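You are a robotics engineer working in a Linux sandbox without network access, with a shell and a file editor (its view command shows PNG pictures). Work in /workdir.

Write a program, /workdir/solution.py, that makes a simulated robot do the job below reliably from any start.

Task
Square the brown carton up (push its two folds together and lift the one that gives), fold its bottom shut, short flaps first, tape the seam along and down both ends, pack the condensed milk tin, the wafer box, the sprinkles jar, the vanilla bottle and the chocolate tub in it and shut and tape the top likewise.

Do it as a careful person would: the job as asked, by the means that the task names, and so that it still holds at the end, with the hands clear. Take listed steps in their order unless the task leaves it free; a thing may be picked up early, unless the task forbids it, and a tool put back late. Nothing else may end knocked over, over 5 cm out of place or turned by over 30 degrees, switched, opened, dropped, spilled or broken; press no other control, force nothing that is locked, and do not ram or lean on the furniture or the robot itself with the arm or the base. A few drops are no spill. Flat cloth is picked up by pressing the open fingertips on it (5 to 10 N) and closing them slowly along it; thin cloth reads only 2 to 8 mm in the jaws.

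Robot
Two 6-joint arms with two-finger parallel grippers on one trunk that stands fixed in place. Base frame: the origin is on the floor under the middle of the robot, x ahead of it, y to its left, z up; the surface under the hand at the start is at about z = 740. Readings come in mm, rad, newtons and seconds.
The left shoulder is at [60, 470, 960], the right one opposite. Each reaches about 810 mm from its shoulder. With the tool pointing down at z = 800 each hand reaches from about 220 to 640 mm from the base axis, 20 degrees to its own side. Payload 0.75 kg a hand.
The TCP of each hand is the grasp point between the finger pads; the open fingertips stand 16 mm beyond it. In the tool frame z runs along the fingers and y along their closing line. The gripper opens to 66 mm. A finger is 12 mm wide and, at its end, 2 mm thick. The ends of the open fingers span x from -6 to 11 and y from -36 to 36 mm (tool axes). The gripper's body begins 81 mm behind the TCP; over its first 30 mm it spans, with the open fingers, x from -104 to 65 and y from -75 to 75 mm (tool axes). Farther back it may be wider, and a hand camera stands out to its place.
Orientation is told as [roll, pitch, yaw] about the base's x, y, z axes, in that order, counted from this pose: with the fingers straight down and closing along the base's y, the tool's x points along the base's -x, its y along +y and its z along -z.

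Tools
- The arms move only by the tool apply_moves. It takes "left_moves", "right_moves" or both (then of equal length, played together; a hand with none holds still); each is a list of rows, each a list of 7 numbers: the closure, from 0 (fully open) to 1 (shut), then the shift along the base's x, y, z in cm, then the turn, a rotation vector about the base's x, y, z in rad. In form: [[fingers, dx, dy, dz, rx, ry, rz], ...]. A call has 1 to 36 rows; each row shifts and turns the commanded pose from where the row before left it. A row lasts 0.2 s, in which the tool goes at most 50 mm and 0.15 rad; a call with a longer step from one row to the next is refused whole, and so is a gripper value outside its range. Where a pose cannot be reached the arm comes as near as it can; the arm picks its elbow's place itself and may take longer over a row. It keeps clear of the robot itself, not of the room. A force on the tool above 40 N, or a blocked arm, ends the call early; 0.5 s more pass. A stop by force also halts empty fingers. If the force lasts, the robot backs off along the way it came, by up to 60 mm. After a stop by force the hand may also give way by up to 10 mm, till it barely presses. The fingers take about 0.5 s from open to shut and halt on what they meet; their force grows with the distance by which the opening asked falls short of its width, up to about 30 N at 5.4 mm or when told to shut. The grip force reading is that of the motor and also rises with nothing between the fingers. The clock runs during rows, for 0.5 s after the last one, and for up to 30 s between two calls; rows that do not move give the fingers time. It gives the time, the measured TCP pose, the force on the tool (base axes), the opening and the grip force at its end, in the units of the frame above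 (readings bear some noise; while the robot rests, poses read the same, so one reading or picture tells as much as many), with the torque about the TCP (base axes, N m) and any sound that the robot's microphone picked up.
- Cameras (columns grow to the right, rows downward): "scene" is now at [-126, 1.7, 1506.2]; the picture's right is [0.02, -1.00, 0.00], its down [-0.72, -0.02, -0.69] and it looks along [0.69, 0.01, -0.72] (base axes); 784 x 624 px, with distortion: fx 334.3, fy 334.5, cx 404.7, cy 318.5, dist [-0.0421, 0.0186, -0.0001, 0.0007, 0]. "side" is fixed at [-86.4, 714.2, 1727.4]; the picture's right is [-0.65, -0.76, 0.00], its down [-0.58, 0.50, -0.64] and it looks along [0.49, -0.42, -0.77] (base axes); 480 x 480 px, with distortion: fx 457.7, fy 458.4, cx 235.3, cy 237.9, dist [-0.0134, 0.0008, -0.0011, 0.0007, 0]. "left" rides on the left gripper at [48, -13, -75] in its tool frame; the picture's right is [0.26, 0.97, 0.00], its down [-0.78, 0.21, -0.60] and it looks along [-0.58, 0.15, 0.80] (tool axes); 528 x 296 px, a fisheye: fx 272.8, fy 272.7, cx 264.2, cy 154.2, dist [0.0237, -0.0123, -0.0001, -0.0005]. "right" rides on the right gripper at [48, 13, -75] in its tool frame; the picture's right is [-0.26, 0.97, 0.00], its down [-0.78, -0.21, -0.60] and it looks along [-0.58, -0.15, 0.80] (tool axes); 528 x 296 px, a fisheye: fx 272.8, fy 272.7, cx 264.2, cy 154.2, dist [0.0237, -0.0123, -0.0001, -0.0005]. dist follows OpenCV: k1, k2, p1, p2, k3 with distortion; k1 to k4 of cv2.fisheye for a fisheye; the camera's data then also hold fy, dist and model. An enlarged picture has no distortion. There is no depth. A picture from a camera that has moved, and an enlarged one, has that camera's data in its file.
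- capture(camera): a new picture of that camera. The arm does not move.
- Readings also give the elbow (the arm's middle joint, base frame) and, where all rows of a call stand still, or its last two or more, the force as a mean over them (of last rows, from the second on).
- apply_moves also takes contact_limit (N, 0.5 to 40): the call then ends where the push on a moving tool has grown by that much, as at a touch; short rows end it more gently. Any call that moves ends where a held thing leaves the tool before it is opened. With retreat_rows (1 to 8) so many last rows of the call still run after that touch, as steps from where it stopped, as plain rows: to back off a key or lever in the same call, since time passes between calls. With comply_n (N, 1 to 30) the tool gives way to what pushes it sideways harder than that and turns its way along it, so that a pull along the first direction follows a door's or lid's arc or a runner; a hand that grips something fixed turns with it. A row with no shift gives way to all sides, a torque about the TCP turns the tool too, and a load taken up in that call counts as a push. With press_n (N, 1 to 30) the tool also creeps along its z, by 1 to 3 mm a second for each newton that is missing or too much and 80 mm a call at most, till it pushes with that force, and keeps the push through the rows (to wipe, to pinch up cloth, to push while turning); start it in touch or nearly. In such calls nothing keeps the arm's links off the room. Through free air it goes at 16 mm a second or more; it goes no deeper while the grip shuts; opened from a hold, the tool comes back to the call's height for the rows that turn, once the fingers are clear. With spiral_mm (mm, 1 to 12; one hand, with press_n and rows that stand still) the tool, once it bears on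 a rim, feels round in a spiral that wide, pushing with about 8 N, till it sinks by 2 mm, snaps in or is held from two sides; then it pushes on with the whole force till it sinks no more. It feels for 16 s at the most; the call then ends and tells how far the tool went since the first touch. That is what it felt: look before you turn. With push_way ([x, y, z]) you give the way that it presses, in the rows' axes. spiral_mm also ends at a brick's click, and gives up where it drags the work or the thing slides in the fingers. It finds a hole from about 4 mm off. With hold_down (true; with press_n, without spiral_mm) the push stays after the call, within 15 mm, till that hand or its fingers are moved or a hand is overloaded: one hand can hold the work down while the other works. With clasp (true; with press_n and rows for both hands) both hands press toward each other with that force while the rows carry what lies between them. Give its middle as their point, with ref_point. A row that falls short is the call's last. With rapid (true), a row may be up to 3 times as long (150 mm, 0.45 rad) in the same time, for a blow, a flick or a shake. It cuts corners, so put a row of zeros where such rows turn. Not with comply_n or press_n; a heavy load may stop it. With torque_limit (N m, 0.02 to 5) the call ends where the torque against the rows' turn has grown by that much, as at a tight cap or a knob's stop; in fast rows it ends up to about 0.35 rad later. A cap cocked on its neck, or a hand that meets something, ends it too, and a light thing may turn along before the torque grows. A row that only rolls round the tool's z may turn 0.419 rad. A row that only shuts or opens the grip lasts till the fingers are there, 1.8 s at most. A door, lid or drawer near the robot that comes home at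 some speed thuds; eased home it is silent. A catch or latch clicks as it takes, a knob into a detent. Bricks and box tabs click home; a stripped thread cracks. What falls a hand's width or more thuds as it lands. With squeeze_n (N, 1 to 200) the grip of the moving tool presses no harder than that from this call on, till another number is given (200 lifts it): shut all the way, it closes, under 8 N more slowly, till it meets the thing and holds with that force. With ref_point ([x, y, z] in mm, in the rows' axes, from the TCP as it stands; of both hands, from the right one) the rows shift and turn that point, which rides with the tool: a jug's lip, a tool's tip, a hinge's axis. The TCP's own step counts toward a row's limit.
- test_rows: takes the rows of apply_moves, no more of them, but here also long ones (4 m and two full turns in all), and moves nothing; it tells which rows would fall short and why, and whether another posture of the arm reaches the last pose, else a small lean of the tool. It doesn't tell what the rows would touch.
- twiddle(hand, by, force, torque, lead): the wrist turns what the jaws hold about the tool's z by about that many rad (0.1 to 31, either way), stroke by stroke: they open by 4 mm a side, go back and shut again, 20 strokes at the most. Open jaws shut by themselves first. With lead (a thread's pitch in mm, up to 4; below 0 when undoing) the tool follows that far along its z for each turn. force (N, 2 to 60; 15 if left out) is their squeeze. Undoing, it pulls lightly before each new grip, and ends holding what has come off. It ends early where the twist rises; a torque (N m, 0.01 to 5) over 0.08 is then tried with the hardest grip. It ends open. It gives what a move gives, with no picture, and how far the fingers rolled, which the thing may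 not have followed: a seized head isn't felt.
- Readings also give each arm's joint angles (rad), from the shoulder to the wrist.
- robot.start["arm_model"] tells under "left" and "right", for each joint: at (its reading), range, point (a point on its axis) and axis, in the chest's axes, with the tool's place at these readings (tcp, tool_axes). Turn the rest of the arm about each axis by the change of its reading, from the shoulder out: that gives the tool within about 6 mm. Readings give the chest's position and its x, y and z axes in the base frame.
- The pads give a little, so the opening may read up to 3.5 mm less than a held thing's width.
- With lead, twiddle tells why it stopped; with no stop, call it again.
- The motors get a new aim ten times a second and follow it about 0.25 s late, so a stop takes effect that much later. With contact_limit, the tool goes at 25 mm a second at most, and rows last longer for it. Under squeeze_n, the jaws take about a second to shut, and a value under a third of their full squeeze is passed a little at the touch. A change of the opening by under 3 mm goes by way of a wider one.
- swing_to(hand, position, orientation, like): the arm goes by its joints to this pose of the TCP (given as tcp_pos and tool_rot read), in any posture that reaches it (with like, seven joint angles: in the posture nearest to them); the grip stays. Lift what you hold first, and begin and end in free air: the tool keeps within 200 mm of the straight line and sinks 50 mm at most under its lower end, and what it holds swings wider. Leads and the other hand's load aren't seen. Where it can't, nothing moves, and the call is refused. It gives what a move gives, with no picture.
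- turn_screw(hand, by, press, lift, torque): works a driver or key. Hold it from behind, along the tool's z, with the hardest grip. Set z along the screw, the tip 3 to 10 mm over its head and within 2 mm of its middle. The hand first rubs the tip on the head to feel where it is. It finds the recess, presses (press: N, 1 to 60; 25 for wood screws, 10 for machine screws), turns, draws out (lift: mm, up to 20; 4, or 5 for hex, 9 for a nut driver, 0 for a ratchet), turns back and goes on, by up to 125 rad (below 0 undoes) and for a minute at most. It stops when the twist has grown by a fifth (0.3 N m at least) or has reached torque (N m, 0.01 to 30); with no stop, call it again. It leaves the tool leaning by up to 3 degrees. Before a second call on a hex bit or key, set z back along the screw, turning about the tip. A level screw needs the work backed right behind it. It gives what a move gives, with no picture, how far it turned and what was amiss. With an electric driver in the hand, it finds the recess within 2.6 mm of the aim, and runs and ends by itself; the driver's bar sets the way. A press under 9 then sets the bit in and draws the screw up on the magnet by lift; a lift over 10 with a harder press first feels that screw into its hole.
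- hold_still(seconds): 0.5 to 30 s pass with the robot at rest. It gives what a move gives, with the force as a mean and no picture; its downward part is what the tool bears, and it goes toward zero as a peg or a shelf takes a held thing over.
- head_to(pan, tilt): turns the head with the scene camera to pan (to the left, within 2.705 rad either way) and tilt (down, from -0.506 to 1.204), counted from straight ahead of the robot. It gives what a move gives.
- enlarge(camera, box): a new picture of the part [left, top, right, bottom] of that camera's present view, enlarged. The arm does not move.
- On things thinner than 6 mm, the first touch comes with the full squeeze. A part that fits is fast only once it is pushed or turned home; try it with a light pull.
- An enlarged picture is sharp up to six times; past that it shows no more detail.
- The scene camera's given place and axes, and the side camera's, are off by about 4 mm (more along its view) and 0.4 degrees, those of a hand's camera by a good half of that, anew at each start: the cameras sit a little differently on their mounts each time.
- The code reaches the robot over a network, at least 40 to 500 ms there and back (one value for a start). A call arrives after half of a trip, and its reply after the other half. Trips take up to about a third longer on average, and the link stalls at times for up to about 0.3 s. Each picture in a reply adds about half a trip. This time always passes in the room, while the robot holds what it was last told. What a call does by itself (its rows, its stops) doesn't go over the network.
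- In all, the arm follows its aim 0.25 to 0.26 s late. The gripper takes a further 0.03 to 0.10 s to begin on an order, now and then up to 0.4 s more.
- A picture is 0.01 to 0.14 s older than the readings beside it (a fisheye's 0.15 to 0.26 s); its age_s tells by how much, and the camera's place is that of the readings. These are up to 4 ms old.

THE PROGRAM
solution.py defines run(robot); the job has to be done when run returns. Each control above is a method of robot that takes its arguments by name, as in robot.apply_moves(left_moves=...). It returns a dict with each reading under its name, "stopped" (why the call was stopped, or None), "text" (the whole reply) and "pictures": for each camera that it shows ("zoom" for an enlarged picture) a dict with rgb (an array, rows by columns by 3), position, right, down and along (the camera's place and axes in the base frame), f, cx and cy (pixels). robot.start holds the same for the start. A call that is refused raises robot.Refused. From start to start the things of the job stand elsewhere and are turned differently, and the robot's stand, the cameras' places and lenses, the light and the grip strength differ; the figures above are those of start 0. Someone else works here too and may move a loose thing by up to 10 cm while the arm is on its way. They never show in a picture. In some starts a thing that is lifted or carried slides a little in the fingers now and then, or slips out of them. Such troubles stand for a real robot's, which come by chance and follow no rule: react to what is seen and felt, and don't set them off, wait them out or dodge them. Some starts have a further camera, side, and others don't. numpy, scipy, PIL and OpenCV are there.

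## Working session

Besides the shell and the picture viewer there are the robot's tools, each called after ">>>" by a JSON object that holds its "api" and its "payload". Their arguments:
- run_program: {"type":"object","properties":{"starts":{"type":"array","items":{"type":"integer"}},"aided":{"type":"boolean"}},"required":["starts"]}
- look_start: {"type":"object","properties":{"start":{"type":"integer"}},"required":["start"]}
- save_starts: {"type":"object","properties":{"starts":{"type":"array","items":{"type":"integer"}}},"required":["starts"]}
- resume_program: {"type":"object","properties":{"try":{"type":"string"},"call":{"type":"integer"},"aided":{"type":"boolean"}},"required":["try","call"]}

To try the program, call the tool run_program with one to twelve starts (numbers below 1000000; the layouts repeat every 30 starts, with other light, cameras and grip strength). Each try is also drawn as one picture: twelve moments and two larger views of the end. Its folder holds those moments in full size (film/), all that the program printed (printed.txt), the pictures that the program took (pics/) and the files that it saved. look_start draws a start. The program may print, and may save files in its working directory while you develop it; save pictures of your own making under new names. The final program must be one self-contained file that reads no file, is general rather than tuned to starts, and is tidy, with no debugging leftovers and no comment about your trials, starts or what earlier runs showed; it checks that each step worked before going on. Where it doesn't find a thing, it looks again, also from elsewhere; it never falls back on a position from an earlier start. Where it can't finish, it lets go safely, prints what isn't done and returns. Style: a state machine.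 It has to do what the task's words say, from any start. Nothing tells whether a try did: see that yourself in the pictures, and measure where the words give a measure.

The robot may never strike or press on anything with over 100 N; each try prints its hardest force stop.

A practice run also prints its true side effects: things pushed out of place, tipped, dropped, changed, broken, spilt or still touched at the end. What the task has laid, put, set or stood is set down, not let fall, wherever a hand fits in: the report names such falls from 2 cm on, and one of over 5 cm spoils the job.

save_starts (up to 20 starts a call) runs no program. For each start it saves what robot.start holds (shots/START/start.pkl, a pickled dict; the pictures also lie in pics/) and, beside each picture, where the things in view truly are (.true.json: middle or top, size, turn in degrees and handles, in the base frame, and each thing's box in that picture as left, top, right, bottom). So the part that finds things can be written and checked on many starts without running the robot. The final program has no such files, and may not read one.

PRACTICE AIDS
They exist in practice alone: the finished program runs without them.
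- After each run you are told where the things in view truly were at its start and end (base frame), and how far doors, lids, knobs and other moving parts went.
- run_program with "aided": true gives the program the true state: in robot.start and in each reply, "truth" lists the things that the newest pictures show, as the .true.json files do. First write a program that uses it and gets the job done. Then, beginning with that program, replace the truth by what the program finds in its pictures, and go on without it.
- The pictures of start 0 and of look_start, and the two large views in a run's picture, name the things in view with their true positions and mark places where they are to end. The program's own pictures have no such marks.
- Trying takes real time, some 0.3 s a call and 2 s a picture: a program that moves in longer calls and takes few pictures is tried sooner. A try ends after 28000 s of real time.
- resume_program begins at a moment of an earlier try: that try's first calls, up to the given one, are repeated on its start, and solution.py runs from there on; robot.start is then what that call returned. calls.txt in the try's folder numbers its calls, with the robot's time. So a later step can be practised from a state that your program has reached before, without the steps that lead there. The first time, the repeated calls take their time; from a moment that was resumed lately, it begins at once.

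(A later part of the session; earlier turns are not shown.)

>>> {"api": "run_program", "payload": {"starts": [0,1,4,8,9,15,18,19], "aided": true}}

```text
start 0: the program ran to its end; ended at 284 s after 142 calls; force stops 0; side effects: none; picture: runs/065_start0/film.png
truly, at the start (base frame, mm): brown carton middle [493.0, -44.0, 742.0], turned -94.0 degrees; condensed milk tin middle [359.0, 205.0, 773.0], turned -3.0 degrees; brown carton inside top [444.0, -40.0, 818.0], turned -94.0 degrees; wafer box middle [442.0, 154.0, 780.0], turned 74.0 degrees; sprinkles jar middle [618.0, 144.0, 777.0], turned -4.0 degrees; vanilla bottle middle [548.0, 143.0, 781.0], turned 172.0 degrees; chocolate tub middle [643.0, 233.0, 767.0], turned 63.0 degrees; brown carton left bottom flap middle [405.0, -12.0, 748.0], turned to 0.0 degrees (shut 90.0, open 0.0); brown carton front bottom flap middle [399.0, -37.0, 742.0], turned to 0.0 degrees (shut 90.0, open 0.0); brown carton back bottom flap middle [388.0, -186.0, 751.0], turned to 0.0 degrees (shut 90.0, open 0.0); brown carton left wall middle [495.0, -19.0, 748.0], turned to 2.0 degrees (shut 90.0, open 0.0); brown carton back wall middle [481.0, -193.0, 751.0], turned to 178.0 degrees (shut 90.0, open 0.0); brown carton left top flap middle [585.0, -26.0, 748.0], turned to 0.0 degrees (shut 90.0, open 0.0); brown carton front top flap middle [587.0, -51.0, 742.0], turned to 0.0 degrees (shut 90.0, open 0.0); brown carton back top flap middle [575.0, -201.0, 751.0], turned to 0.0 degrees (shut 90.0, open 0.0); yellow pudding basin middle [465.0, 510.0, 776.0], turned -90.0 degrees
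truly, at the end (base frame, mm): brown carton middle [356.0, -212.0, 871.0], turned -46.0 degrees; condensed milk tin middle [359.0, 205.0, 773.0], turned -3.0 degrees; brown carton inside top [411.0, -159.0, 921.0], turned -46.0 degrees; wafer box middle [502.0, 195.0, 780.0], turned -124.0 degrees; sprinkles jar middle [618.0, 144.0, 777.0], turned -4.0 degrees; vanilla bottle middle [548.0, 143.0, 781.0], turned 172.0 degrees; chocolate tub middle [643.0, 233.0, 767.0], turned 63.0 degrees; brown carton front bottom flap middle [376.0, -194.0, 954.0], turned to 45.5 degrees (shut 90.0, open 0.0); brown carton back bottom flap middle [450.0, -132.0, 951.0], turned to 52.2 degrees (shut 90.0, open 0.0); brown carton left bottom flap middle [369.0, -117.0, 924.0], turned to 88.6 degrees (shut 90.0, open 0.0); brown carton back wall middle [472.0, -111.0, 871.0], turned to 92.6 degrees (shut 90.0, open 0.0); brown carton right bottom flap middle [459.0, -207.0, 924.0], turned to 88.7 degrees (shut 90.0, open 0.0); brown carton left wall middle [344.0, -88.0, 871.0], turned to 87.4 degrees (shut 90.0, open 0.0); brown carton right wall middle [484.0, -235.0, 871.0], turned to 87.4 degrees (shut 90.0, open 0.0); brown carton back top flap middle [471.0, -111.0, 778.0], turned to 0.5 degrees (shut 90.0, open 0.0); brown carton front top flap middle [357.0, -212.0, 778.0], turned to 1.4 degrees (shut 90.0, open 0.0)
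truly, parts that move: brown carton left bottom flap turns from 90 (shut) to 0 (open) degrees: 0 at the start, 0 to 92 on the way, 88.6 at the end; brown carton front bottom flap turns from 90 (shut) to 0 (open) degrees: 0 at the start, -3.6 to 90.2 on the way, 45.5 at the end; brown carton back bottom flap turns from 90 (shut) to 0 (open) degrees: 0 at the start, -10.4 to 90.2 on the way, 52.2 at the end; brown carton left wall turns from 90 (shut) to 0 (open) degrees: 2 at the start, 2 to 93.8 on the way, 87.4 at the end; brown carton back wall turns from 90 (shut) to 0 (open) degrees: 178 at the start, 86.2 to 178 on the way, 92.6 at the end; brown carton left top flap turns from 90 (shut) to 0 (open) degrees: 0 at the start, -0.6 to 0 on the way, -0.6 at the end; brown carton front top flap turns from 90 (shut) to 0 (open) degrees: 0 at the start, -0.4 to 1.4 on the way, 1.4 at the end; brown carton back top flap turns from 90 (shut) to 0 (open) degrees: 0 at the start, -1.3 to 5.6 on the way, 0.5 at the end

start 1: the program ran to its end; ended at 312 s after 162 calls; force stops 0; side effects: none; picture: runs/065_start1/film.png
truly, at the start (base frame, mm): brown carton middle [422.0, -45.0, 742.0], turned -80.0 degrees; condensed milk tin middle [437.0, 136.0, 773.0], turned -3.0 degrees; brown carton inside top [373.0, -54.0, 818.0], turned -80.0 degrees; wafer box middle [653.0, 193.0, 780.0], turned -96.0 degrees; sprinkles jar middle [348.0, 119.0, 777.0], turned 158.0 degrees; vanilla bottle middle [570.0, 190.0, 781.0], turned 19.0 degrees; chocolate tub middle [590.0, 112.0, 767.0], turned -88.0 degrees; brown carton left bottom flap middle [329.0, -37.0, 748.0], turned to 0.0 degrees (shut 90.0, open 0.0); brown carton front bottom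 flap middle [330.0, -62.0, 742.0], turned to 0.0 degrees (shut 90.0, open 0.0); brown carton back bottom flap middle [356.0, -209.0, 751.0], turned to 0.0 degrees (shut 90.0, open 0.0); brown carton left wall middle [417.0, -20.0, 748.0], turned to 2.0 degrees (shut 90.0, open 0.0); brown carton back wall middle [449.0, -193.0, 751.0], turned to 178.0 degrees (shut 90.0, open 0.0); brown carton right bottom flap middle [365.0, -233.0, 744.0], turned to -0.0 degrees (shut 90.0, open 0.0); brown carton right wall middle [453.0, -218.0, 744.0], turned to 2.0 degrees (shut 90.0, open 0.0); brown carton left top flap middle [506.0, -4.0, 748.0], turned to 0.0 degrees (shut 90.0, open 0.0); brown carton front top flap middle [514.0, -28.0, 742.0], turned to 0.0 degrees (shut 90.0, open 0.0)
truly, at the end (base frame, mm): brown carton middle [367.0, -223.0, 871.0], turned -46.0 degrees; condensed milk tin middle [448.0, 179.0, 773.0], turned -3.0 degrees; brown carton inside top [422.0, -169.0, 921.0], turned -46.0 degrees; wafer box middle [653.0, 193.0, 780.0], turned -96.0 degrees; sprinkles jar middle [344.0, 205.0, 777.0], turned -161.0 degrees; vanilla bottle middle [570.0, 190.0, 781.0], turned 19.0 degrees; chocolate tub middle [590.0, 112.0, 767.0], turned -88.0 degrees; brown carton front bottom flap middle [386.0, -204.0, 954.0], turned to 45.4 degrees (shut 90.0, open 0.0); brown carton back bottom flap middle [460.0, -141.0, 951.0], turned to 51.7 degrees (shut 90.0, open 0.0); brown carton left bottom flap middle [379.0, -127.0, 924.0], turned to 88.6 degrees (shut 90.0, open 0.0); brown carton back wall middle [481.0, -120.0, 871.0], turned to 92.6 degrees (shut 90.0, open 0.0); brown carton right bottom flap middle [470.0, -216.0, 924.0], turned to 88.7 degrees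 (shut 90.0, open 0.0); brown carton left wall middle [353.0, -99.0, 871.0], turned to 87.4 degrees (shut 90.0, open 0.0); brown carton right wall middle [495.0, -245.0, 871.0], turned to 87.4 degrees (shut 90.0, open 0.0); brown carton back top flap middle [481.0, -121.0, 778.0], turned to 0.5 degrees (shut 90.0, open 0.0); brown carton front top flap middle [368.0, -222.0, 778.0], turned to 1.5 degrees (shut 90.0, open 0.0)
truly, parts that move: brown carton left bottom flap turns from 90 (shut) to 0 (open) degrees: 0 at the start, 0 to 98.7 on the way, 88.6 at the end; brown carton front bottom flap turns from 90 (shut) to 0 (open) degrees: 0 at the start, -3.6 to 90 on the way, 45.4 at the end; brown carton back bottom flap turns from 90 (shut) to 0 (open) degrees: 0 at the start, -10.1 to 90 on the way, 51.7 at the end; brown carton left wall turns from 90 (shut) to 0 (open) degrees: 2 at the start, 2 to 93.5 on the way, 87.4 at the end; brown carton back wall turns from 90 (shut) to 0 (open) degrees: 178 at the start, 86.5 to 178 on the way, 92.6 at the end; brown carton right bottom flap turns from 90 (shut) to 0 (open) degrees: -0 at the start, -0.5 to 93.3 on the way, 88.7 at the end; brown carton right wall turns from 90 (shut) to 0 (open) degrees: 2 at the start, 2 to 93.5 on the way, 87.4 at the end; brown carton left top flap turns from 90 (shut) to 0 (open) degrees: 0 at the start, -0.9 to 0 on the way, -0.8 at the end

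start 4: the program ran to its end; ended at 209 s after 108 calls; force stops 0; side effects: none; picture: runs/065_start4/film.png
truly, at the start (base frame, mm): brown carton middle [445.0, -133.0, 742.0], turned -83.0 degrees; condensed milk tin middle [616.0, 27.0, 773.0], turned -166.0 degrees; brown carton inside top [396.0, -139.0, 818.0], turned -83.0 degrees; wafer box middle [464.0, 30.0, 780.0], turned -160.0 degrees; sprinkles jar middle [337.0, 57.0, 777.0], turned 23.0 degrees; vanilla bottle middle [476.0, 100.0, 781.0], turned -160.0 degrees; chocolate tub middle [603.0, 128.0, 767.0], turned -123.0 degrees; brown carton left bottom flap middle [353.0, -119.0, 748.0], turned to 0.0 degrees (shut 90.0, open 0.0); brown carton front bottom flap middle [352.0, -144.0, 742.0], turned to 0.0 degrees (shut 90.0, open 0.0); brown carton back bottom flap middle [371.0, -293.0, 751.0], turned to 0.0 degrees (shut 90.0, open 0.0); brown carton left wall middle [442.0, -108.0, 748.0], turned to 2.0 degrees (shut 90.0, open 0.0); avocado wedge middle [332.0, 206.0, 756.0], turned -84.0 degrees; brown carton back wall middle [464.0, -281.0, 751.0], turned to 178.0 degrees (shut 90.0, open 0.0); coil spring middle [423.0, 176.0, 762.0], turned -90.0 degrees; blue tasting dish middle [332.0, 235.0, 744.0], turned -90.0 degrees; avocado cube middle [332.0, 264.0, 756.0], turned -96.0 degrees
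truly, at the end (base frame, mm): brown carton middle [446.0, -144.0, 742.0], turned -88.0 degrees; condensed milk tin middle [616.0, 27.0, 773.0], turned -166.0 degrees; brown carton inside top [396.0, -146.0, 818.0], turned -88.0 degrees; wafer box middle [637.0, -150.0, 780.0], turned -151.0 degrees; sprinkles jar middle [308.0, 98.0, 777.0], turned -38.0 degrees; vanilla bottle middle [476.0, 100.0, 781.0], turned -160.0 degrees; chocolate tub middle [603.0, 128.0, 767.0], turned -123.0 degrees; green tape gun middle [421.0, -488.0, 769.0], turned 7.0 degrees; brown carton back wall middle [450.0, -264.0, 836.0], turned to 143.2 degrees (shut 90.0, open 0.0); brown carton back bottom flap middle [356.0, -267.0, 836.0], turned to 0.0 degrees (shut 90.0, open 0.0); brown carton right bottom flap middle [362.0, -308.0, 787.0], turned to -0.0 degrees (shut 90.0, open 0.0); brown carton right wall middle [451.0, -305.0, 787.0], turned to 36.8 degrees (shut 90.0, open 0.0); brown carton back top flap middle [544.0, -260.0, 836.0], turned to 0.0 degrees (shut 90.0, open 0.0); brown carton right top flap middle [541.0, -302.0, 787.0], turned to -0.0 degrees (shut 90.0, open 0.0); push pop lid middle [398.0, -636.0, 749.0], turned -90.0 degrees; push pop lid middle [485.0, -636.0, 749.0], turned -90.0 degrees
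truly, parts that move: brown carton left bottom flap turns from 90 (shut) to 0 (open) degrees: 0 at the start, 0 to 6.5 on the way, 1.2 at the end; brown carton front bottom flap turns from 90 (shut) to 0 (open) degrees: 0 at the start, 0 to 0.1 on the way, 0.1 at the end; brown carton back bottom flap turns from 90 (shut) to 0 (open) degrees: 0 at the start, 0 to 0 on the way, 0 at the end; brown carton left wall turns from 90 (shut) to 0 (open) degrees: 2 at the start, 2 to 93.3 on the way, 36.8 at the end; brown carton back wall turns from 90 (shut) to 0 (open) degrees: 178 at the start, 86.7 to 178 on the way, 143.2 at the end; brown carton left top flap turns from 90 (shut) to 0 (open) degrees: 0 at the start, 0 to 0 on the way, 0 at the end; brown carton front top flap turns from 90 (shut) to 0 (open) degrees: 0 at the start, 0 to 0.6 on the way, 0.6 at the end; brown carton back top flap turns from 90 (shut) to 0 (open) degrees: 0 at the start, 0 to 0 on the way, 0 at the end

start 8: the program ran to its end; ended at 185 s after 100 calls; force stops 0; side effects: kit box back bottom is still touched; picture: runs/065_start8/film.png
truly, at the start (base frame, mm): brown carton middle [438.0, -112.0, 742.0], turned -96.0 degrees; condensed milk tin middle [304.0, 96.0, 773.0], turned -144.0 degrees; brown carton inside top [388.0, -107.0, 818.0], turned -96.0 degrees; wafer box middle [575.0, 195.0, 780.0], turned 0.0 degrees; sprinkles jar middle [483.0, 151.0, 777.0], turned -40.0 degrees; vanilla bottle middle [411.0, 142.0, 781.0], turned 134.0 degrees; chocolate tub middle [557.0, 86.0, 767.0], turned -101.0 degrees; coil spring middle [373.0, 226.0, 762.0], turned -90.0 degrees; lock knob middle [427.0, 226.0, 761.0], turned -90.0 degrees; crank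 paddle middle [410.0, 306.0, 800.0], turned 0.0 degrees; avocado wedge middle [282.0, 256.0, 756.0], turned -84.0 degrees; brown carton back bottom flap middle [329.0, -251.0, 751.0], turned to 0.0 degrees (shut 90.0, open 0.0); brown carton left bottom flap middle [351.0, -78.0, 748.0], turned to 0.0 degrees (shut 90.0, open 0.0); brown carton front bottom flap middle [344.0, -102.0, 742.0], turned to 0.0 degrees (shut 90.0, open 0.0); oak peg board middle [400.0, 278.0, 757.0], turned -90.0 degrees; blue tasting dish middle [282.0, 285.0, 744.0], turned -90.0 degrees
truly, at the end (base frame, mm): brown carton middle [316.0, -97.0, 871.0], turned -47.0 degrees; condensed milk tin middle [262.0, 94.0, 773.0], turned -144.0 degrees; brown carton inside top [372.0, -45.0, 921.0], turned -47.0 degrees; wafer box middle [575.0, 195.0, 780.0], turned 0.0 degrees; sprinkles jar middle [483.0, 151.0, 777.0], turned -40.0 degrees; vanilla bottle middle [411.0, 142.0, 781.0], turned 134.0 degrees; chocolate tub middle [557.0, 86.0, 767.0], turned -101.0 degrees; brown carton back bottom flap middle [465.0, -122.0, 965.0], turned to 2.4 degrees (shut 90.0, open 0.0); brown carton right bottom flap middle [459.0, -184.0, 961.0], turned to -0.2 degrees (shut 90.0, open 0.0); brown carton back wall middle [467.0, -121.0, 871.0], turned to 143.1 degrees (shut 90.0, open 0.0); brown carton right wall middle [459.0, -184.0, 871.0], turned to 36.9 degrees (shut 90.0, open 0.0); brown carton front bottom flap middle [316.0, -97.0, 965.0], turned to 0.2 degrees (shut 90.0, open 0.0); brown carton left bottom flap middle [324.0, -35.0, 961.0], turned to 1.4 degrees (shut 90.0, open 0.0); brown carton left wall middle [324.0, -34.0, 871.0], turned to 36.9 degrees (shut 90.0, open 0.0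); brown carton back top flap middle [467.0, -121.0, 778.0], turned to -0.0 degrees (shut 90.0, open 0.0); brown carton right top flap middle [459.0, -184.0, 782.0], turned to 0.4 degrees (shut 90.0, open 0.0)
truly, parts that move: brown carton back bottom flap turns from 90 (shut) to 0 (open) degrees: 0 at the start, -10.3 to 2.4 on the way, 2.4 at the end; brown carton left bottom flap turns from 90 (shut) to 0 (open) degrees: 0 at the start, 0 to 11.7 on the way, 1.4 at the end; brown carton front bottom flap turns from 90 (shut) to 0 (open) degrees: 0 at the start, 0 to 0.2 on the way, 0.2 at the end; brown carton right bottom flap turns from 90 (shut) to 0 (open) degrees: -0 at the start, -0.2 to -0 on the way, -0.2 at the end; brown carton left wall turns from 90 (shut) to 0 (open) degrees: 2 at the start, 2 to 94.4 on the way, 36.9 at the end; brown carton back wall turns from 90 (shut) to 0 (open) degrees: 178 at the start, 85.6 to 178 on the way, 143.1 at the end; brown carton left top flap turns from 90 (shut) to 0 (open) degrees: 0 at the start, -1.2 to 0 on the way, -1.2 at the end; brown carton front top flap turns from 90 (shut) to 0 (open) degrees: 0 at the start, 0 to 2.1 on the way, 2.1 at the end

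start 9: the program ran to its end; ended at 333 s after 171 calls; force stops 0; side effects: kit gun is still touched; picture: runs/065_start9/film.png
truly, at the start (base frame, mm): brown carton middle [329.0, -107.0, 742.0], turned -65.0 degrees; condensed milk tin middle [337.0, 67.0, 773.0], turned -89.0 degrees; brown carton inside top [285.0, -128.0, 818.0], turned -65.0 degrees; wafer box middle [623.0, 146.0, 780.0], turned 142.0 degrees; sprinkles jar middle [282.0, 166.0, 777.0], turned 23.0 degrees; vanilla bottle middle [399.0, 113.0, 781.0], turned -99.0 degrees; chocolate tub middle [501.0, 75.0, 767.0], turned 143.0 degrees; coil spring middle [373.0, 226.0, 762.0], turned -90.0 degrees; lock knob middle [427.0, 226.0, 761.0], turned -90.0 degrees; brown carton left bottom flap middle [237.0, -123.0, 748.0], turned to 0.0 degrees (shut 90.0, open 0.0); brown carton left wall middle [319.0, -84.0, 748.0], turned to 2.0 degrees (shut 90.0, open 0.0); brown carton left top flap middle [400.0, -46.0, 748.0], turned to 0.0 degrees (shut 90.0, open 0.0); brown carton front bottom flap middle [245.0, -147.0, 742.0], turned to 0.0 degrees (shut 90.0, open 0.0); avocado wedge middle [282.0, 256.0, 756.0], turned -84.0 degrees; crank paddle middle [410.0, 306.0, 800.0], turned 0.0 degrees; brown carton front top flap middle [414.0, -67.0, 742.0], turned to 0.0 degrees (shut 90.0, open 0.0)
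truly, at the end (base frame, mm): brown carton middle [362.0, -219.0, 871.0], turned -46.0 degrees; condensed milk tin middle [257.0, 92.0, 773.0], turned -68.0 degrees; brown carton inside top [418.0, -166.0, 921.0], turned -46.0 degrees; wafer box middle [623.0, 146.0, 780.0], turned 142.0 degrees; sprinkles jar middle [282.0, 166.0, 777.0], turned 23.0 degrees; vanilla bottle middle [411.0, 149.0, 781.0], turned -119.0 degrees; chocolate tub middle [501.0, 75.0, 767.0], turned 143.0 degrees; brown carton left bottom flap middle [375.0, -123.0, 923.0], turned to 90.0 degrees (shut 90.0, open 0.0); green tape gun middle [496.0, -234.0, 1077.0], turned 159.0 degrees; brown carton left wall middle [350.0, -95.0, 871.0], turned to 87.4 degrees (shut 90.0, open 0.0); brown carton front bottom flap middle [390.0, -193.0, 927.0], turned to 90.3 degrees (shut 90.0, open 0.0); brown carton back bottom flap middle [450.0, -144.0, 927.0], turned to 90.3 degrees (shut 90.0, open 0.0); brown carton back wall middle [478.0, -118.0, 871.0], turned to 92.6 degrees (shut 90.0, open 0.0); brown carton right bottom flap middle [465.0, -214.0, 923.0], turned to 90.0 degrees (shut 90.0, open 0.0); brown carton left top flap middle [350.0, -94.0, 782.0], turned to -0.8 degrees (shut 90.0, open 0.0); brown carton right wall middle [490.0, -242.0, 871.0], turned to 87.4 degrees (shut 90.0, open 0.0)
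truly, parts that move: brown carton left bottom flap turns from 90 (shut) to 0 (open) degrees: 0 at the start, 0 to 93.1 on the way, 90 at the end; brown carton left wall turns from 90 (shut) to 0 (open) degrees: 2 at the start, 2 to 93.6 on the way, 87.4 at the end; brown carton left top flap turns from 90 (shut) to 0 (open) degrees: 0 at the start, -0.8 to 0 on the way, -0.8 at the end; brown carton front bottom flap turns from 90 (shut) to 0 (open) degrees: 0 at the start, -4.1 to 90.3 on the way, 90.3 at the end; brown carton front top flap turns from 90 (shut) to 0 (open) degrees: 0 at the start, -1.2 to 1.5 on the way, 1.5 at the end; brown carton back bottom flap turns from 90 (shut) to 0 (open) degrees: 0 at the start, -10.4 to 90.3 on the way, 90.3 at the end; brown carton back top flap turns from 90 (shut) to 0 (open) degrees: 0 at the start, -0.7 to 5.9 on the way, 0.2 at the end; brown carton right top flap turns from 90 (shut) to 0 (open) degrees: -0 at the start, -0 to 0.3 on the way, 0.3 at the end

start 15: the program ran to its end; ended at 272 s after 149 calls; force stops 0; side effects: kit box left bottom is still touched; kit box right bottom is still touched; picture: runs/065_start15/film.png
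truly, at the start (base frame, mm): brown carton middle [389.0, -147.0, 742.0], turned -89.0 degrees; condensed milk tin middle [464.0, 3.0, 773.0], turned 177.0 degrees; brown carton inside top [339.0, -147.0, 818.0], turned -89.0 degrees; wafer box middle [468.0, 92.0, 780.0], turned 89.0 degrees; sprinkles jar middle [312.0, 128.0, 777.0], turned 81.0 degrees; vanilla bottle middle [383.0, 61.0, 781.0], turned 45.0 degrees; chocolate tub middle [532.0, 10.0, 767.0], turned -4.0 degrees; brown carton left wall middle [388.0, -121.0, 748.0], turned to 2.0 degrees (shut 90.0, open 0.0); coil spring middle [423.0, 176.0, 762.0], turned -90.0 degrees; brown carton left bottom flap middle [298.0, -123.0, 748.0], turned to 0.0 degrees (shut 90.0, open 0.0); brown carton front bottom flap middle [295.0, -148.0, 742.0], turned to 0.0 degrees (shut 90.0, open 0.0); brown carton back wall middle [391.0, -296.0, 751.0], turned to 178.0 degrees (shut 90.0, open 0.0); avocado wedge middle [332.0, 206.0, 756.0], turned -84.0 degrees; brown carton back bottom flap middle [297.0, -298.0, 751.0], turned to 0.0 degrees (shut 90.0, open 0.0); brown carton left top flap middle [478.0, -120.0, 748.0], turned to 0.0 degrees (shut 90.0, open 0.0); lock knob middle [477.0, 176.0, 761.0], turned -90.0 degrees
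truly, at the end (base frame, mm): brown carton middle [353.0, -233.0, 871.0], turned -47.0 degrees; condensed milk tin middle [553.0, 124.0, 773.0], turned 177.0 degrees; brown carton inside top [410.0, -181.0, 921.0], turned -47.0 degrees; wafer box middle [468.0, 92.0, 780.0], turned 89.0 degrees; sprinkles jar middle [312.0, 128.0, 777.0], turned 81.0 degrees; vanilla bottle middle [312.0, 64.0, 781.0], turned 64.0 degrees; chocolate tub middle [532.0, 10.0, 767.0], turned -4.0 degrees; brown carton left bottom flap middle [367.0, -137.0, 932.0], turned to 76.7 degrees (shut 90.0, open 0.0); brown carton right bottom flap middle [458.0, -230.0, 934.0], turned to 73.1 degrees (shut 90.0, open 0.0); brown carton front bottom flap middle [352.0, -233.0, 965.0], turned to -2.0 degrees (shut 90.0, open 0.0); brown carton left wall middle [344.0, -108.0, 871.0], turned to 87.0 degrees (shut 90.0, open 0.0); brown carton back bottom flap middle [472.0, -134.0, 965.0], turned to -1.4 degrees (shut 90.0, open 0.0); brown carton back wall middle [471.0, -134.0, 871.0], turned to 93.0 degrees (shut 90.0, open 0.0); brown carton right wall middle [481.0, -259.0, 871.0], turned to 87.0 degrees (shut 90.0, open 0.0); brown carton left top flap middle [343.0, -108.0, 781.0], turned to -0.9 degrees (shut 90.0, open 0.0); brown carton front top flap middle [354.0, -232.0, 778.0], turned to 1.0 degrees (shut 90.0, open 0.0)
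truly, parts that move: brown carton left wall turns from 90 (shut) to 0 (open) degrees: 2 at the start, 2 to 93.4 on the way, 87 at the end; brown carton left bottom flap turns from 90 (shut) to 0 (open) degrees: 0 at the start, 0 to 94.6 on the way, 76.7 at the end; brown carton front bottom flap turns from 90 (shut) to 0 (open) degrees: 0 at the start, -3.9 to 0.1 on the way, -2 at the end; brown carton back wall turns from 90 (shut) to 0 (open) degrees: 178 at the start, 86.6 to 178 on the way, 93 at the end; brown carton back bottom flap turns from 90 (shut) to 0 (open) degrees: 0 at the start, -10.2 to 2.2 on the way, -1.4 at the end; brown carton left top flap turns from 90 (shut) to 0 (open) degrees: 0 at the start, -1 to 0 on the way, -0.9 at the end; brown carton front top flap turns from 90 (shut) to 0 (open) degrees: 0 at the start, 0 to 1.1 on the way, 1 at the end; brown carton right wall turns from 90 (shut) to 0 (open) degrees: 2 at the start, 2 to 93.4 on the way, 87 at the end

start 18: the program ran to its end; ended at 110 s after 62 calls; force stops 0; side effects: none; picture: runs/065_start18/film.png
truly, at the start (base frame, mm): brown carton middle [442.0, -80.0, 742.0], turned -78.0 degrees; condensed milk tin middle [451.0, 136.0, 773.0], turned 98.0 degrees; brown carton inside top [394.0, -90.0, 818.0], turned -78.0 degrees; wafer box middle [593.0, 21.0, 780.0], turned 95.0 degrees; sprinkles jar middle [558.0, 134.0, 777.0], turned -91.0 degrees; vanilla bottle middle [294.0, 22.0, 781.0], turned -22.0 degrees; chocolate tub middle [594.0, 236.0, 767.0], turned 118.0 degrees; coil spring middle [423.0, 276.0, 762.0], turned -90.0 degrees; lock knob middle [477.0, 276.0, 761.0], turned -90.0 degrees; avocado wedge middle [332.0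, 306.0, 756.0], turned -84.0 degrees; crank paddle middle [460.0, 356.0, 800.0], turned 0.0 degrees; blue tasting dish middle [332.0, 335.0, 744.0], turned -90.0 degrees; oak peg board middle [450.0, 328.0, 757.0], turned -90.0 degrees; avocado cube middle [332.0, 364.0, 756.0], turned -96.0 degrees; brown carton left wall middle [437.0, -56.0, 748.0], turned to 2.0 degrees (shut 90.0, open 0.0); brown carton left bottom flap middle [349.0, -74.0, 748.0], turned to 0.0 degrees (shut 90.0, open 0.0)
truly, at the end (base frame, mm): brown carton middle [442.0, -80.0, 742.0], turned -78.0 degrees; condensed milk tin middle [451.0, 136.0, 773.0], turned 98.0 degrees; brown carton inside top [394.0, -90.0, 818.0], turned -78.0 degrees; wafer box middle [593.0, 21.0, 780.0], turned 95.0 degrees; sprinkles jar middle [558.0, 134.0, 777.0], turned -91.0 degrees; vanilla bottle middle [294.0, 22.0, 781.0], turned -22.0 degrees; chocolate tub middle [594.0, 236.0, 767.0], turned 118.0 degrees; push pop tube middle [319.0, -622.0, 777.0], turned -90.0 degrees; push pop lid middle [311.0, -536.0, 749.0], turned -90.0 degrees; avocado cube middle [332.0, 364.0, 756.0], turned -96.0 degrees; push pop tube middle [401.0, -622.0, 777.0], turned -90.0 degrees; crank paddle middle [460.0, 356.0, 800.0], turned 0.0 degrees; push pop lid middle [398.0, -536.0, 749.0], turned -90.0 degrees; avocado wedge middle [332.0, 306.0, 756.0], turned -84.0 degrees; plunger middle [330.0, -740.0, 780.0], turned -90.0 degrees; blue tasting dish middle [332.0, 335.0, 744.0], turned -90.0 degrees
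truly, parts that move: brown carton left wall turns from 90 (shut) to 0 (open) degrees: 2 at the start, 2 to 2 on the way, 2 at the end; brown carton left bottom flap turns from 90 (shut) to 0 (open) degrees: 0 at the start, 0 to 0 on the way, 0 at the end; brown carton back bottom flap turns from 90 (shut) to 0 (open) degrees: 0 at the start, 0 to 0 on the way, 0 at the end; brown carton front bottom flap turns from 90 (shut) to 0 (open) degrees: 0 at the start, 0 to 0 on the way, 0 at the end; brown carton right bottom flap turns from 90 (shut) to 0 (open) degrees: -0 at the start, -0 to -0 on the way, -0 at the end; brown carton left top flap turns from 90 (shut) to 0 (open) degrees: 0 at the start, 0 to 0 on the way, 0 at the end; brown carton front top flap turns from 90 (shut) to 0 (open) degrees: 0 at the start, 0 to 0 on the way, 0 at the end; brown carton back wall turns from 90 (shut) to 0 (open) degrees: 178 at the start, 178 to 178 on the way, 178 at the end

start 19: the program ran to its end; ended at 263 s after 135 calls; force stops 0; side effects: none; picture: runs/065_start19/film.png
truly, at the start (base frame, mm): condensed milk tin middle [300.0, -136.0, 773.0], turned -108.0 degrees; brown carton inside top [478.0, -133.0, 818.0], turned -94.0 degrees; wafer box middle [549.0, 106.0, 780.0], turned -98.0 degrees; sprinkles jar middle [563.0, 31.0, 777.0], turned -90.0 degrees; vanilla bottle middle [492.0, 27.0, 781.0], turned -98.0 degrees; chocolate tub middle [432.0, 53.0, 767.0], turned 0.0 degrees; coil spring middle [423.0, 176.0, 762.0], turned -90.0 degrees; avocado wedge middle [332.0, 206.0, 756.0], turned -84.0 degrees; lock knob middle [477.0, 176.0, 761.0], turned -90.0 degrees; crank paddle middle [460.0, 256.0, 800.0], turned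 0.0 degrees; blue tasting dish middle [332.0, 235.0, 744.0], turned -90.0 degrees; avocado cube middle [332.0, 264.0, 756.0], turned -96.0 degrees; oak peg board middle [450.0, 228.0, 757.0], turned -90.0 degrees; brown carton left bottom flap middle [439.0, -105.0, 748.0], turned to 0.0 degrees (shut 90.0, open 0.0); brown carton front bottom flap middle [434.0, -130.0, 742.0], turned to 0.0 degrees (shut 90.0, open 0.0); brown carton back bottom flap middle [424.0, -280.0, 751.0], turned to 0.0 degrees (shut 90.0, open 0.0)
truly, at the end (base frame, mm): brown carton middle [366.0, -222.0, 871.0], turned -46.0 degrees; condensed milk tin middle [292.0, 91.0, 773.0], turned -72.0 degrees; brown carton inside top [422.0, -169.0, 921.0], turned -46.0 degrees; wafer box middle [549.0, 106.0, 780.0], turned -98.0 degrees; sprinkles jar middle [563.0, 31.0, 777.0], turned -90.0 degrees; vanilla bottle middle [492.0, 27.0, 781.0], turned -98.0 degrees; chocolate tub middle [432.0, 53.0, 767.0], turned 0.0 degrees; brown carton front bottom flap middle [386.0, -203.0, 954.0], turned to 45.3 degrees (shut 90.0, open 0.0); brown carton back bottom flap middle [460.0, -141.0, 951.0], turned to 52.1 degrees (shut 90.0, open 0.0); brown carton left bottom flap middle [379.0, -126.0, 924.0], turned to 88.6 degrees (shut 90.0, open 0.0); brown carton back wall middle [482.0, -120.0, 871.0], turned to 92.6 degrees (shut 90.0, open 0.0); brown carton right bottom flap middle [469.0, -216.0, 924.0], turned to 88.7 degrees (shut 90.0, open 0.0); brown carton left wall middle [354.0, -97.0, 871.0], turned to 87.4 degrees (shut 90.0, open 0.0); brown carton right wall middle [494.0, -245.0, 871.0], turned to 87.4 degrees (shut 90.0, open 0.0); brown carton back top flap middle [481.0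, -120.0, 778.0], turned to 0.5 degrees (shut 90.0, open 0.0); brown carton front top flap middle [367.0, -221.0, 778.0], turned to 1.4 degrees (shut 90.0, open 0.0)
truly, parts that move: brown carton left bottom flap turns from 90 (shut) to 0 (open) degrees: 0 at the start, 0 to 93.7 on the way, 88.6 at the end; brown carton front bottom flap turns from 90 (shut) to 0 (open) degrees: 0 at the start, -3.8 to 90.2 on the way, 45.3 at the end; brown carton back bottom flap turns from 90 (shut) to 0 (open) degrees: 0 at the start, -10.5 to 90.4 on the way, 52.1 at the end; brown carton right bottom flap turns from 90 (shut) to 0 (open) degrees: -0 at the start, -0 to 92.8 on the way, 88.7 at the end; brown carton left wall turns from 90 (shut) to 0 (open) degrees: 2 at the start, 2 to 94 on the way, 87.4 at the end; brown carton left top flap turns from 90 (shut) to 0 (open) degrees: 0 at the start, -0.6 to 0 on the way, -0.6 at the end; brown carton back wall turns from 90 (shut) to 0 (open) degrees: 178 at the start, 86 to 178 on the way, 92.6 at the end; brown carton right wall turns from 90 (shut) to 0 (open) degrees: 2 at the start, 2 to 94 on the way, 87.4 at the end
```

```bash
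cd /workdir; wc -l src/*.py dev/*.py; for n in 0 1 4 8; do echo "=== $n"; grep -v '^ *$' runs/065_start$n/printed.txt | cut -c1-260; done
```

```text
   137 src/p0.py
   310 src/p1.py
   126 src/p2.py
   147 src/p3.py
   276 src/p3b.py
   108 src/p3z.py
   201 src/p4.py
   501 src/p5.py
     9 dev/L.py
    31 dev/S.py
    36 dev/arm.py
    20 dev/c1.py
    52 dev/c2.py
    16 dev/col.py
   117 dev/dbg.py
    52 dev/dry.py
    50 dev/e1.py
    27 dev/e10.py
    13 dev/e11.py
    30 dev/e12.py
    29 dev/e13.py
    11 dev/e14.py
    16 dev/e15.py
    22 dev/e16.py
    28 dev/e17.py
    21 dev/e18.py
    18 dev/e19.py
    44 dev/e2.py
    19 dev/e20.py
    17 dev/e21.py
    20 dev/e22.py
    32 dev/e23.py
    31 dev/e24.py
    28 dev/e3.py
    17 dev/e4.py
    19 dev/e5.py
    11 dev/e6.py
    13 dev/e7.py
    28 dev/e8.py
    14 dev/e9.py
     7 dev/ed.py
    18 dev/f1.py
    30 dev/f2.py
    20 dev/f3.py
    17 dev/f4.py
     5 dev/f5.py
    17 dev/f6.py
    43 dev/g1.py
    13 dev/g2.py
    71 dev/kin.py
    13 dev/lib.py
    20 dev/m.py
    10 dev/mont.py
   254 dev/mot.py
    20 dev/plot.py
    22 dev/rect.py
    85 dev/reg.py
    10 dev/steps.py
    17 dev/t1.py
    12 dev/t2.py
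     5 dev/t3.py
    16 dev/teyes.py
    17 dev/top.py
     6 dev/tr.py
    15 dev/v1.py
     3 dev/v1b.py
    10 dev/v2.py
    24 dev/v3.py
    16 dev/v4.py
    14 dev/v5.py
    15 dev/v6.py
     9 dev/v7.py
    26 dev/v8.py
   106 dev/wrap.py
    18 dev/x1.py
  3701 total
=== 0
   survey miss [1 1 1 0 2 1]
0 survey t86 cpu29 C[ 487 -119  746] y-94.6 th2 f[0 0 0 0]
   take left wafer box 0 [1.5 0.2]
1 make_room t141 cpu2 
2 make_room t145 cpu1 
3 slide t160 cpu0 C[ 442 -128  746] y-92.6 th2 f[0 0 0 0]
4 slide t160 cpu0 C[ 442 -128  746] y-92.6 th2 f[0 0 0 0]
   z 2.874934222679599 9.748017973756987
   D 318.73139600521586
5 square t174 cpu0 C[ 442 -141  746] y-87.9 th2 f[0 0 0 0]
6 slide t185 cpu0 C[ 437 -133  746] y-89.7 th2 f[0 0 0 0]
7 slide t185 cpu0 C[ 437 -133  746] y-89.7 th2 f[0 0 0 0]
   z 3.616161620243247 6.327075271084482
   D 349.68679745826114
   D 333.64904864857635
8 square t207 cpu2 C[ 437 -120  789] y-91.6 th37 f[1 0 0 0]
9 stand t226 cpu1 C[382 -94 871] y-47.3 th37 f[1 0 2 0]
10 fold_first_flap t242 cpu1 C[ 408 -163  871] y-42.9 th83 f[47  0  1 -4]
11 fold_second_flap t253 cpu1 C[ 413 -165  871] y-45.4 th86 f[47 62 -2 -1]
12 fold_short_flaps t263 cpu1 C[ 411 -165  871] y-46.5 th87 f[91 93 -2 -3]
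13 fold_long_flaps t283 cpu1 C[ 414 -162  871] y-46.3 th87 f[89 89 52 46]
take_gun line 1903, in run
    try: state=state()
               ~~~~~^^
  File "solution.py", line 1591, in take_gun
    self.gun = self.eyes.gun(self.gun)
               ~~~~~~~~~~~~~^^^^^^^^^^
  File "solution.py", line 1087, in gun
    raise Trouble('the tape gun is not to be seen')
<run_path>.Trouble: the tape gun is not to be seen
=== 1
   survey miss [1 1 1 0 1 1]
0 survey t89 cpu29 C[ 433 -119  746] y-81.6 th2 f[0 0 0 0]
   take left sprinkles jar 0 [0.1 1.1]
1 make_room t137 cpu2 
   take left condensed milk tin 0 [0.1 0.5]
2 make_room t158 cpu1 
3 make_room t160 cpu1 
4 slide t176 cpu0 C[ 442 -131  746] y-88.2 th2 f[0 0 0 0]
5 slide t176 cpu0 C[ 442 -131  746] y-88.2 th2 f[0 0 0 0]
   z 5.043908644789326 9.287046424041023
   D 319.6373002270458
6 square t189 cpu0 C[ 444 -144  746] y-85.3 th2 f[0 0 0 0]
7 slide t202 cpu0 C[ 445 -139  746] y-87.7 th2 f[0 0 0 0]
8 slide t211 cpu0 C[ 444 -138  746] y-88.8 th2 f[0 0 0 0]
9 slide t211 cpu0 C[ 444 -138  746] y-88.8 th2 f[0 0 0 0]
   z 4.380997137485679 7.142954000994337
   D 351.5992154486807
   D 333.50393240452553
10 square t233 cpu2 C[ 449 -136  787] y-92.1 th35 f[1 0 0 0]
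11 stand t252 cpu1 C[ 390 -107  873] y-46.2 th40 f[1 0 3 0]
12 fold_first_flap t269 cpu1 C[ 417 -171  871] y-42.4 th84 f[50  0  1 -4]
13 fold_second_flap t280 cpu1 C[ 422 -174  871] y-45.7 th87 f[50 76 -1 -1]
14 fold_short_flaps t291 cpu1 C[ 423 -173  871] y-45.8 th87 f[94 93 -2 -3]
15 fold_long_flaps t310 cpu1 C[ 424 -172  871] y-45.6 th87 f[89 89 52 45]
take_gun line 1903, in run
    try: state=state()
               ~~~~~^^
  File "solution.py", line 1591, in take_gun
    self.gun = self.eyes.gun(self.gun)
               ~~~~~~~~~~~~~^^^^^^^^^^
  File "solution.py", line 1087, in gun
    raise Trouble('the tape gun is not to be seen')
<run_path>.Trouble: the tape gun is not to be seen
=== 4
   survey miss [1 0 1 0 1 0]
0 survey t88 cpu29 C[ 455 -207  746] y-82.4 th2 f[0 0 0 0]
   take left sprinkles jar 0 [0.9 0.4]
1 make_room t138 cpu1 
   take right wafer box 22 [1. 1.]
2 make_room t162 cpu2 
3 make_room t167 cpu1 
4 slide t182 cpu0 C[ 449 -211  746] y-87.6 th2 f[0 0 0 0]
5 slide t182 cpu0 C[ 449 -211  746] y-87.6 th2 f[0 0 0 0]
   z 4.572498127952599 8.789159197213166
   D 349.00167201786627
   D 332.5937996236337
6 square t204 cpu2 C[ 448 -204  789] y-87.9 th37 f[1 0 0 0]
stand ry: state=state()
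               ~~~~~^^
  File "solution.py", line 1494, in stand
    self.begin('right', pinch + carry, 0)
    ~~~~~~~~~~^^^^^^^^^^^^^^^^^^^^^^^^^^^
  File "solution.py", line 1347, in begin
    raise Trouble(f'the {side} arm cannot follow its stroke')
<run_path>.Trouble: the right arm cannot follow its stroke
=== 8
   survey miss [1 0 1 1 0 0]
0 survey t82 cpu28 C[ 429 -186  746] y-97.2 th2 f[0 0 0 0]
   take left condensed milk tin 0 [0.4 0.1]
1 make_room t126 cpu1 
2 make_room t128 cpu1 
3 slide t143 cpu0 C[ 439 -185  746] y-93.5 th2 f[0 0 0 0]
4 slide t143 cpu0 C[ 439 -185  746] y-93.5 th2 f[0 0 0 0]
   z 4.99494061379869 8.426171284479551
   D 354.3823756260453
   D 335.01568550141275
5 square t165 cpu2 C[ 450 -186  787] y-97.6 th35 f[1 0 0 0]
stand ^^^^^^^^^^^^^^^^^^^^^^^^^^^^^^^^^^^^^^^^^^^^^^
  File "solution.py", line 1873, in fit_carton
    if bad or CUR[0] in VERB: print(f'   look{NL[0]}',f'{r:.2f}',I(d),I(df),'!'*bad)
                                                                            ~~~^~~~
TypeError: can't multiply sequence by non-int of type 'numpy.bool'
```

```bash
cd /workdir; for n in 9 15 18 19; do echo "=== $n"; grep -v '^ *$' runs/065_start$n/printed.txt | cut -c1-260; done
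```

```text
=== 9
   survey miss [0 1 1 0 0 0]
0 survey t86 cpu29 C[ 360 -175  747] y-65.7 th2 f[0 0 0 0]
   take left condensed milk tin 0 [-0.4 -0.5]
1 make_room t132 cpu1 
   at_hand None [0 0 0]
   TROUBLE the vanilla bottle is not where it was
2 make_room t148 cpu1 
   take left vanilla bottle 0 [-0.4  0. ]
3 make_room t164 cpu1 
4 make_room t167 cpu1 
5 slide t185 cpu0 C[ 437 -185  746] y-84.6 th2 f[0 0 0 0]
6 slide t193 cpu0 C[ 439 -183  746] y-87.9 th2 f[0 0 0 0]
7 slide t193 cpu0 C[ 439 -183  746] y-87.9 th2 f[0 0 0 0]
   z 3.142095523039643 7.667449040298607
   D 352.3523940708033
   D 334.76432440096653
8 square t215 cpu2 C[ 446 -177  787] y-89.5 th35 f[1 0 0 0]
9 stand t234 cpu1 C[ 386 -102  871] y-46.3 th37 f[1 0 2 0]
10 fold_first_flap t249 cpu1 C[ 412 -170  871] y-42.5 th83 f[46  0  1 -4]
11 fold_second_flap t260 cpu1 C[ 420 -172  871] y-46.0 th87 f[46 76 -1 -1]
12 fold_short_flaps t271 cpu1 C[ 417 -169  871] y-46.3 th87 f[91 93 -1 -3]
13 fold_long_flaps t290 cpu1 C[ 419 -167  871] y-46.1 th87 f[89 89 52 46]
14 take_gun t304 cpu1 
   rips 0    rips 1 15 tape t323 cpu0 C[ 420 -169  871] y-46.5 th87 f[90 90 90 90]
   rips 0    rips 1 tape_seam at(-70, 80, 40), R), 1), placed(box.at(-10, 55, 30), R)])
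    ~~~~~~~~~^^^^^^^^^^^^^^^^^^^^^^^^^^^^^^^^^^^^^^^^^^^^^^^^^^^^^^^^^^^^^^^^^^^^^^^^^^^^^
  File "solution.py", line 385, in move
    raise Trouble(f'the {s} hand cannot reach {np.round(legs[s][1][0])}')
<run_path>.Trouble: the left hand cannot reach [ 454. -115.  969.]
=== 15
   survey miss [1 1 1 1 0 1]
0 survey t78 cpu30 C[ 390 -222  746] y-89.5 th2 f[0 0 0 0]
   take left condensed milk tin 5 [ 0.4 -0.5]
1 make_room t128 cpu2 
   take left vanilla bottle 0 [ 0.4 -0.4]
2 make_room t147 cpu2 
3 make_room t150 cpu1 
4 slide t165 cpu0 C[ 430 -242  746] y-92.4 th2 f[0 0 0 0]
5 slide t165 cpu0 C[ 430 -242  746] y-92.4 th2 f[0 0 0 0]
   z 3.798274469472858 9.867353506035215
   D 318.28333462993083
6 square t177 cpu0 C[ 432 -252  746] y-88.6 th2 f[0 0 0 0]
7 slide t188 cpu0 C[ 432 -247  746] y-91.2 th2 f[0 0 0 0]
8 slide t188 cpu0 C[ 432 -247  746] y-91.2 th2 f[0 0 0 0]
   z 3.3882054950914835 8.116752096840969
   D 349.7084632420855
   D 340.0495878232107
9 square t205 cpu0 C[ 435 -247  749] y-92.5 th4 f[0 0 0 0]
10 slide t205 cpu0 C[ 435 -247  749] y-92.5 th4 f[0 0 0 0]
   z 3.7744635932535857 8.444179916819053
   D 348.8450483406779
   D 336.1843593049803
11 square t222 cpu2 C[ 434 -241  787] y-93.4 th36 f[1 0 0 0]
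12 stand t240 cpu1 C[ 381 -108  871] y-48.1 th37 f[1 0 2 0]
13 fold_first_flap t255 cpu1 C[ 406 -178  871] y-43.4 th83 f[47  0  1 -4]
14 fold_second_flap t266 cpu1 C[ 412 -183  871] y-47.3 th87 f[46 76 -1 -1]
fold_short_flaps ^^^^^^^^^^^^^^^^^^^^^^^^^^^^^^^^^^^^^^^^^^^^^^
  File "solution.py", line 1873, in fit_carton
    if bad or CUR[0] in VERB: print(f'   look{NL[0]}',f'{r:.2f}',I(d),I(df),'!'*bad)
                                                                            ~~~^~~~
TypeError: can't multiply sequence by non-int of type 'numpy.bool'
=== 18
   survey miss [0 0 1 1 1 0]
0 survey t80 cpu29 C[ 454 -154  746] y-81.0 th2 f[0 0 0 0]
make_room ^^^^^^^^^^^^^^^^^^^^^^^^^^^^^^^^^^^^^^^^^^^^^^
  File "solution.py", line 1873, in fit_carton
    if bad or CUR[0] in VERB: print(f'   look{NL[0]}',f'{r:.2f}',I(d),I(df),'!'*bad)
                                                                            ~~~^~~~
TypeError: can't multiply sequence by non-int of type 'numpy.bool'
=== 19
   survey miss [0 1 1 0 1 1]
0 survey t80 cpu29 C[ 506 -204  746] y-93.8 th2 f[0 0 0 0]
   take right condensed milk tin 5 [ -0.2 -97.6]
1 make_room t118 cpu1 
   take right condensed milk tin 5 [ 1.2 -0.9]
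2 make_room t144 cpu2 
3 make_room t152 cpu1 
4 slide t169 cpu0 C[ 448 -222  746] y-91.5 th2 f[0 0 0 0]
5 slide t169 cpu0 C[ 448 -222  746] y-91.5 th2 f[0 0 0 0]
   z 3.174061546474377 8.309787569768673
   D 352.75055118629814
   D 335.92735591602826
6 square t190 cpu2 C[ 456 -218  789] y-93.6 th37 f[1 0 0 0]
7 stand t208 cpu1 C[ 391 -106  871] y-47.2 th37 f[1 0 2 0]
8 fold_first_flap t223 cpu1 C[ 416 -175  871] y-43.0 th83 f[47  0  2 -4]
9 fold_second_flap t234 cpu1 C[ 423 -176  871] y-45.8 th87 f[46 72 -2 -1]
10 fold_short_flaps t244 cpu1 C[ 421 -174  871] y-46.4 th87 f[91 92 -2 -3]
11 fold_long_flaps t262 cpu1 C[ 424 -171  871] y-46.3 th87 f[89 89 52 45]
take_gun line 1903, in run
    try: state=state()
               ~~~~~^^
  File "solution.py", line 1591, in take_gun
    self.gun = self.eyes.gun(self.gun)
               ~~~~~~~~~~~~~^^^^^^^^^^
  File "solution.py", line 1087, in gun
    raise Trouble('the tape gun is not to be seen')
<run_path>.Trouble: the tape gun is not to be seen
```

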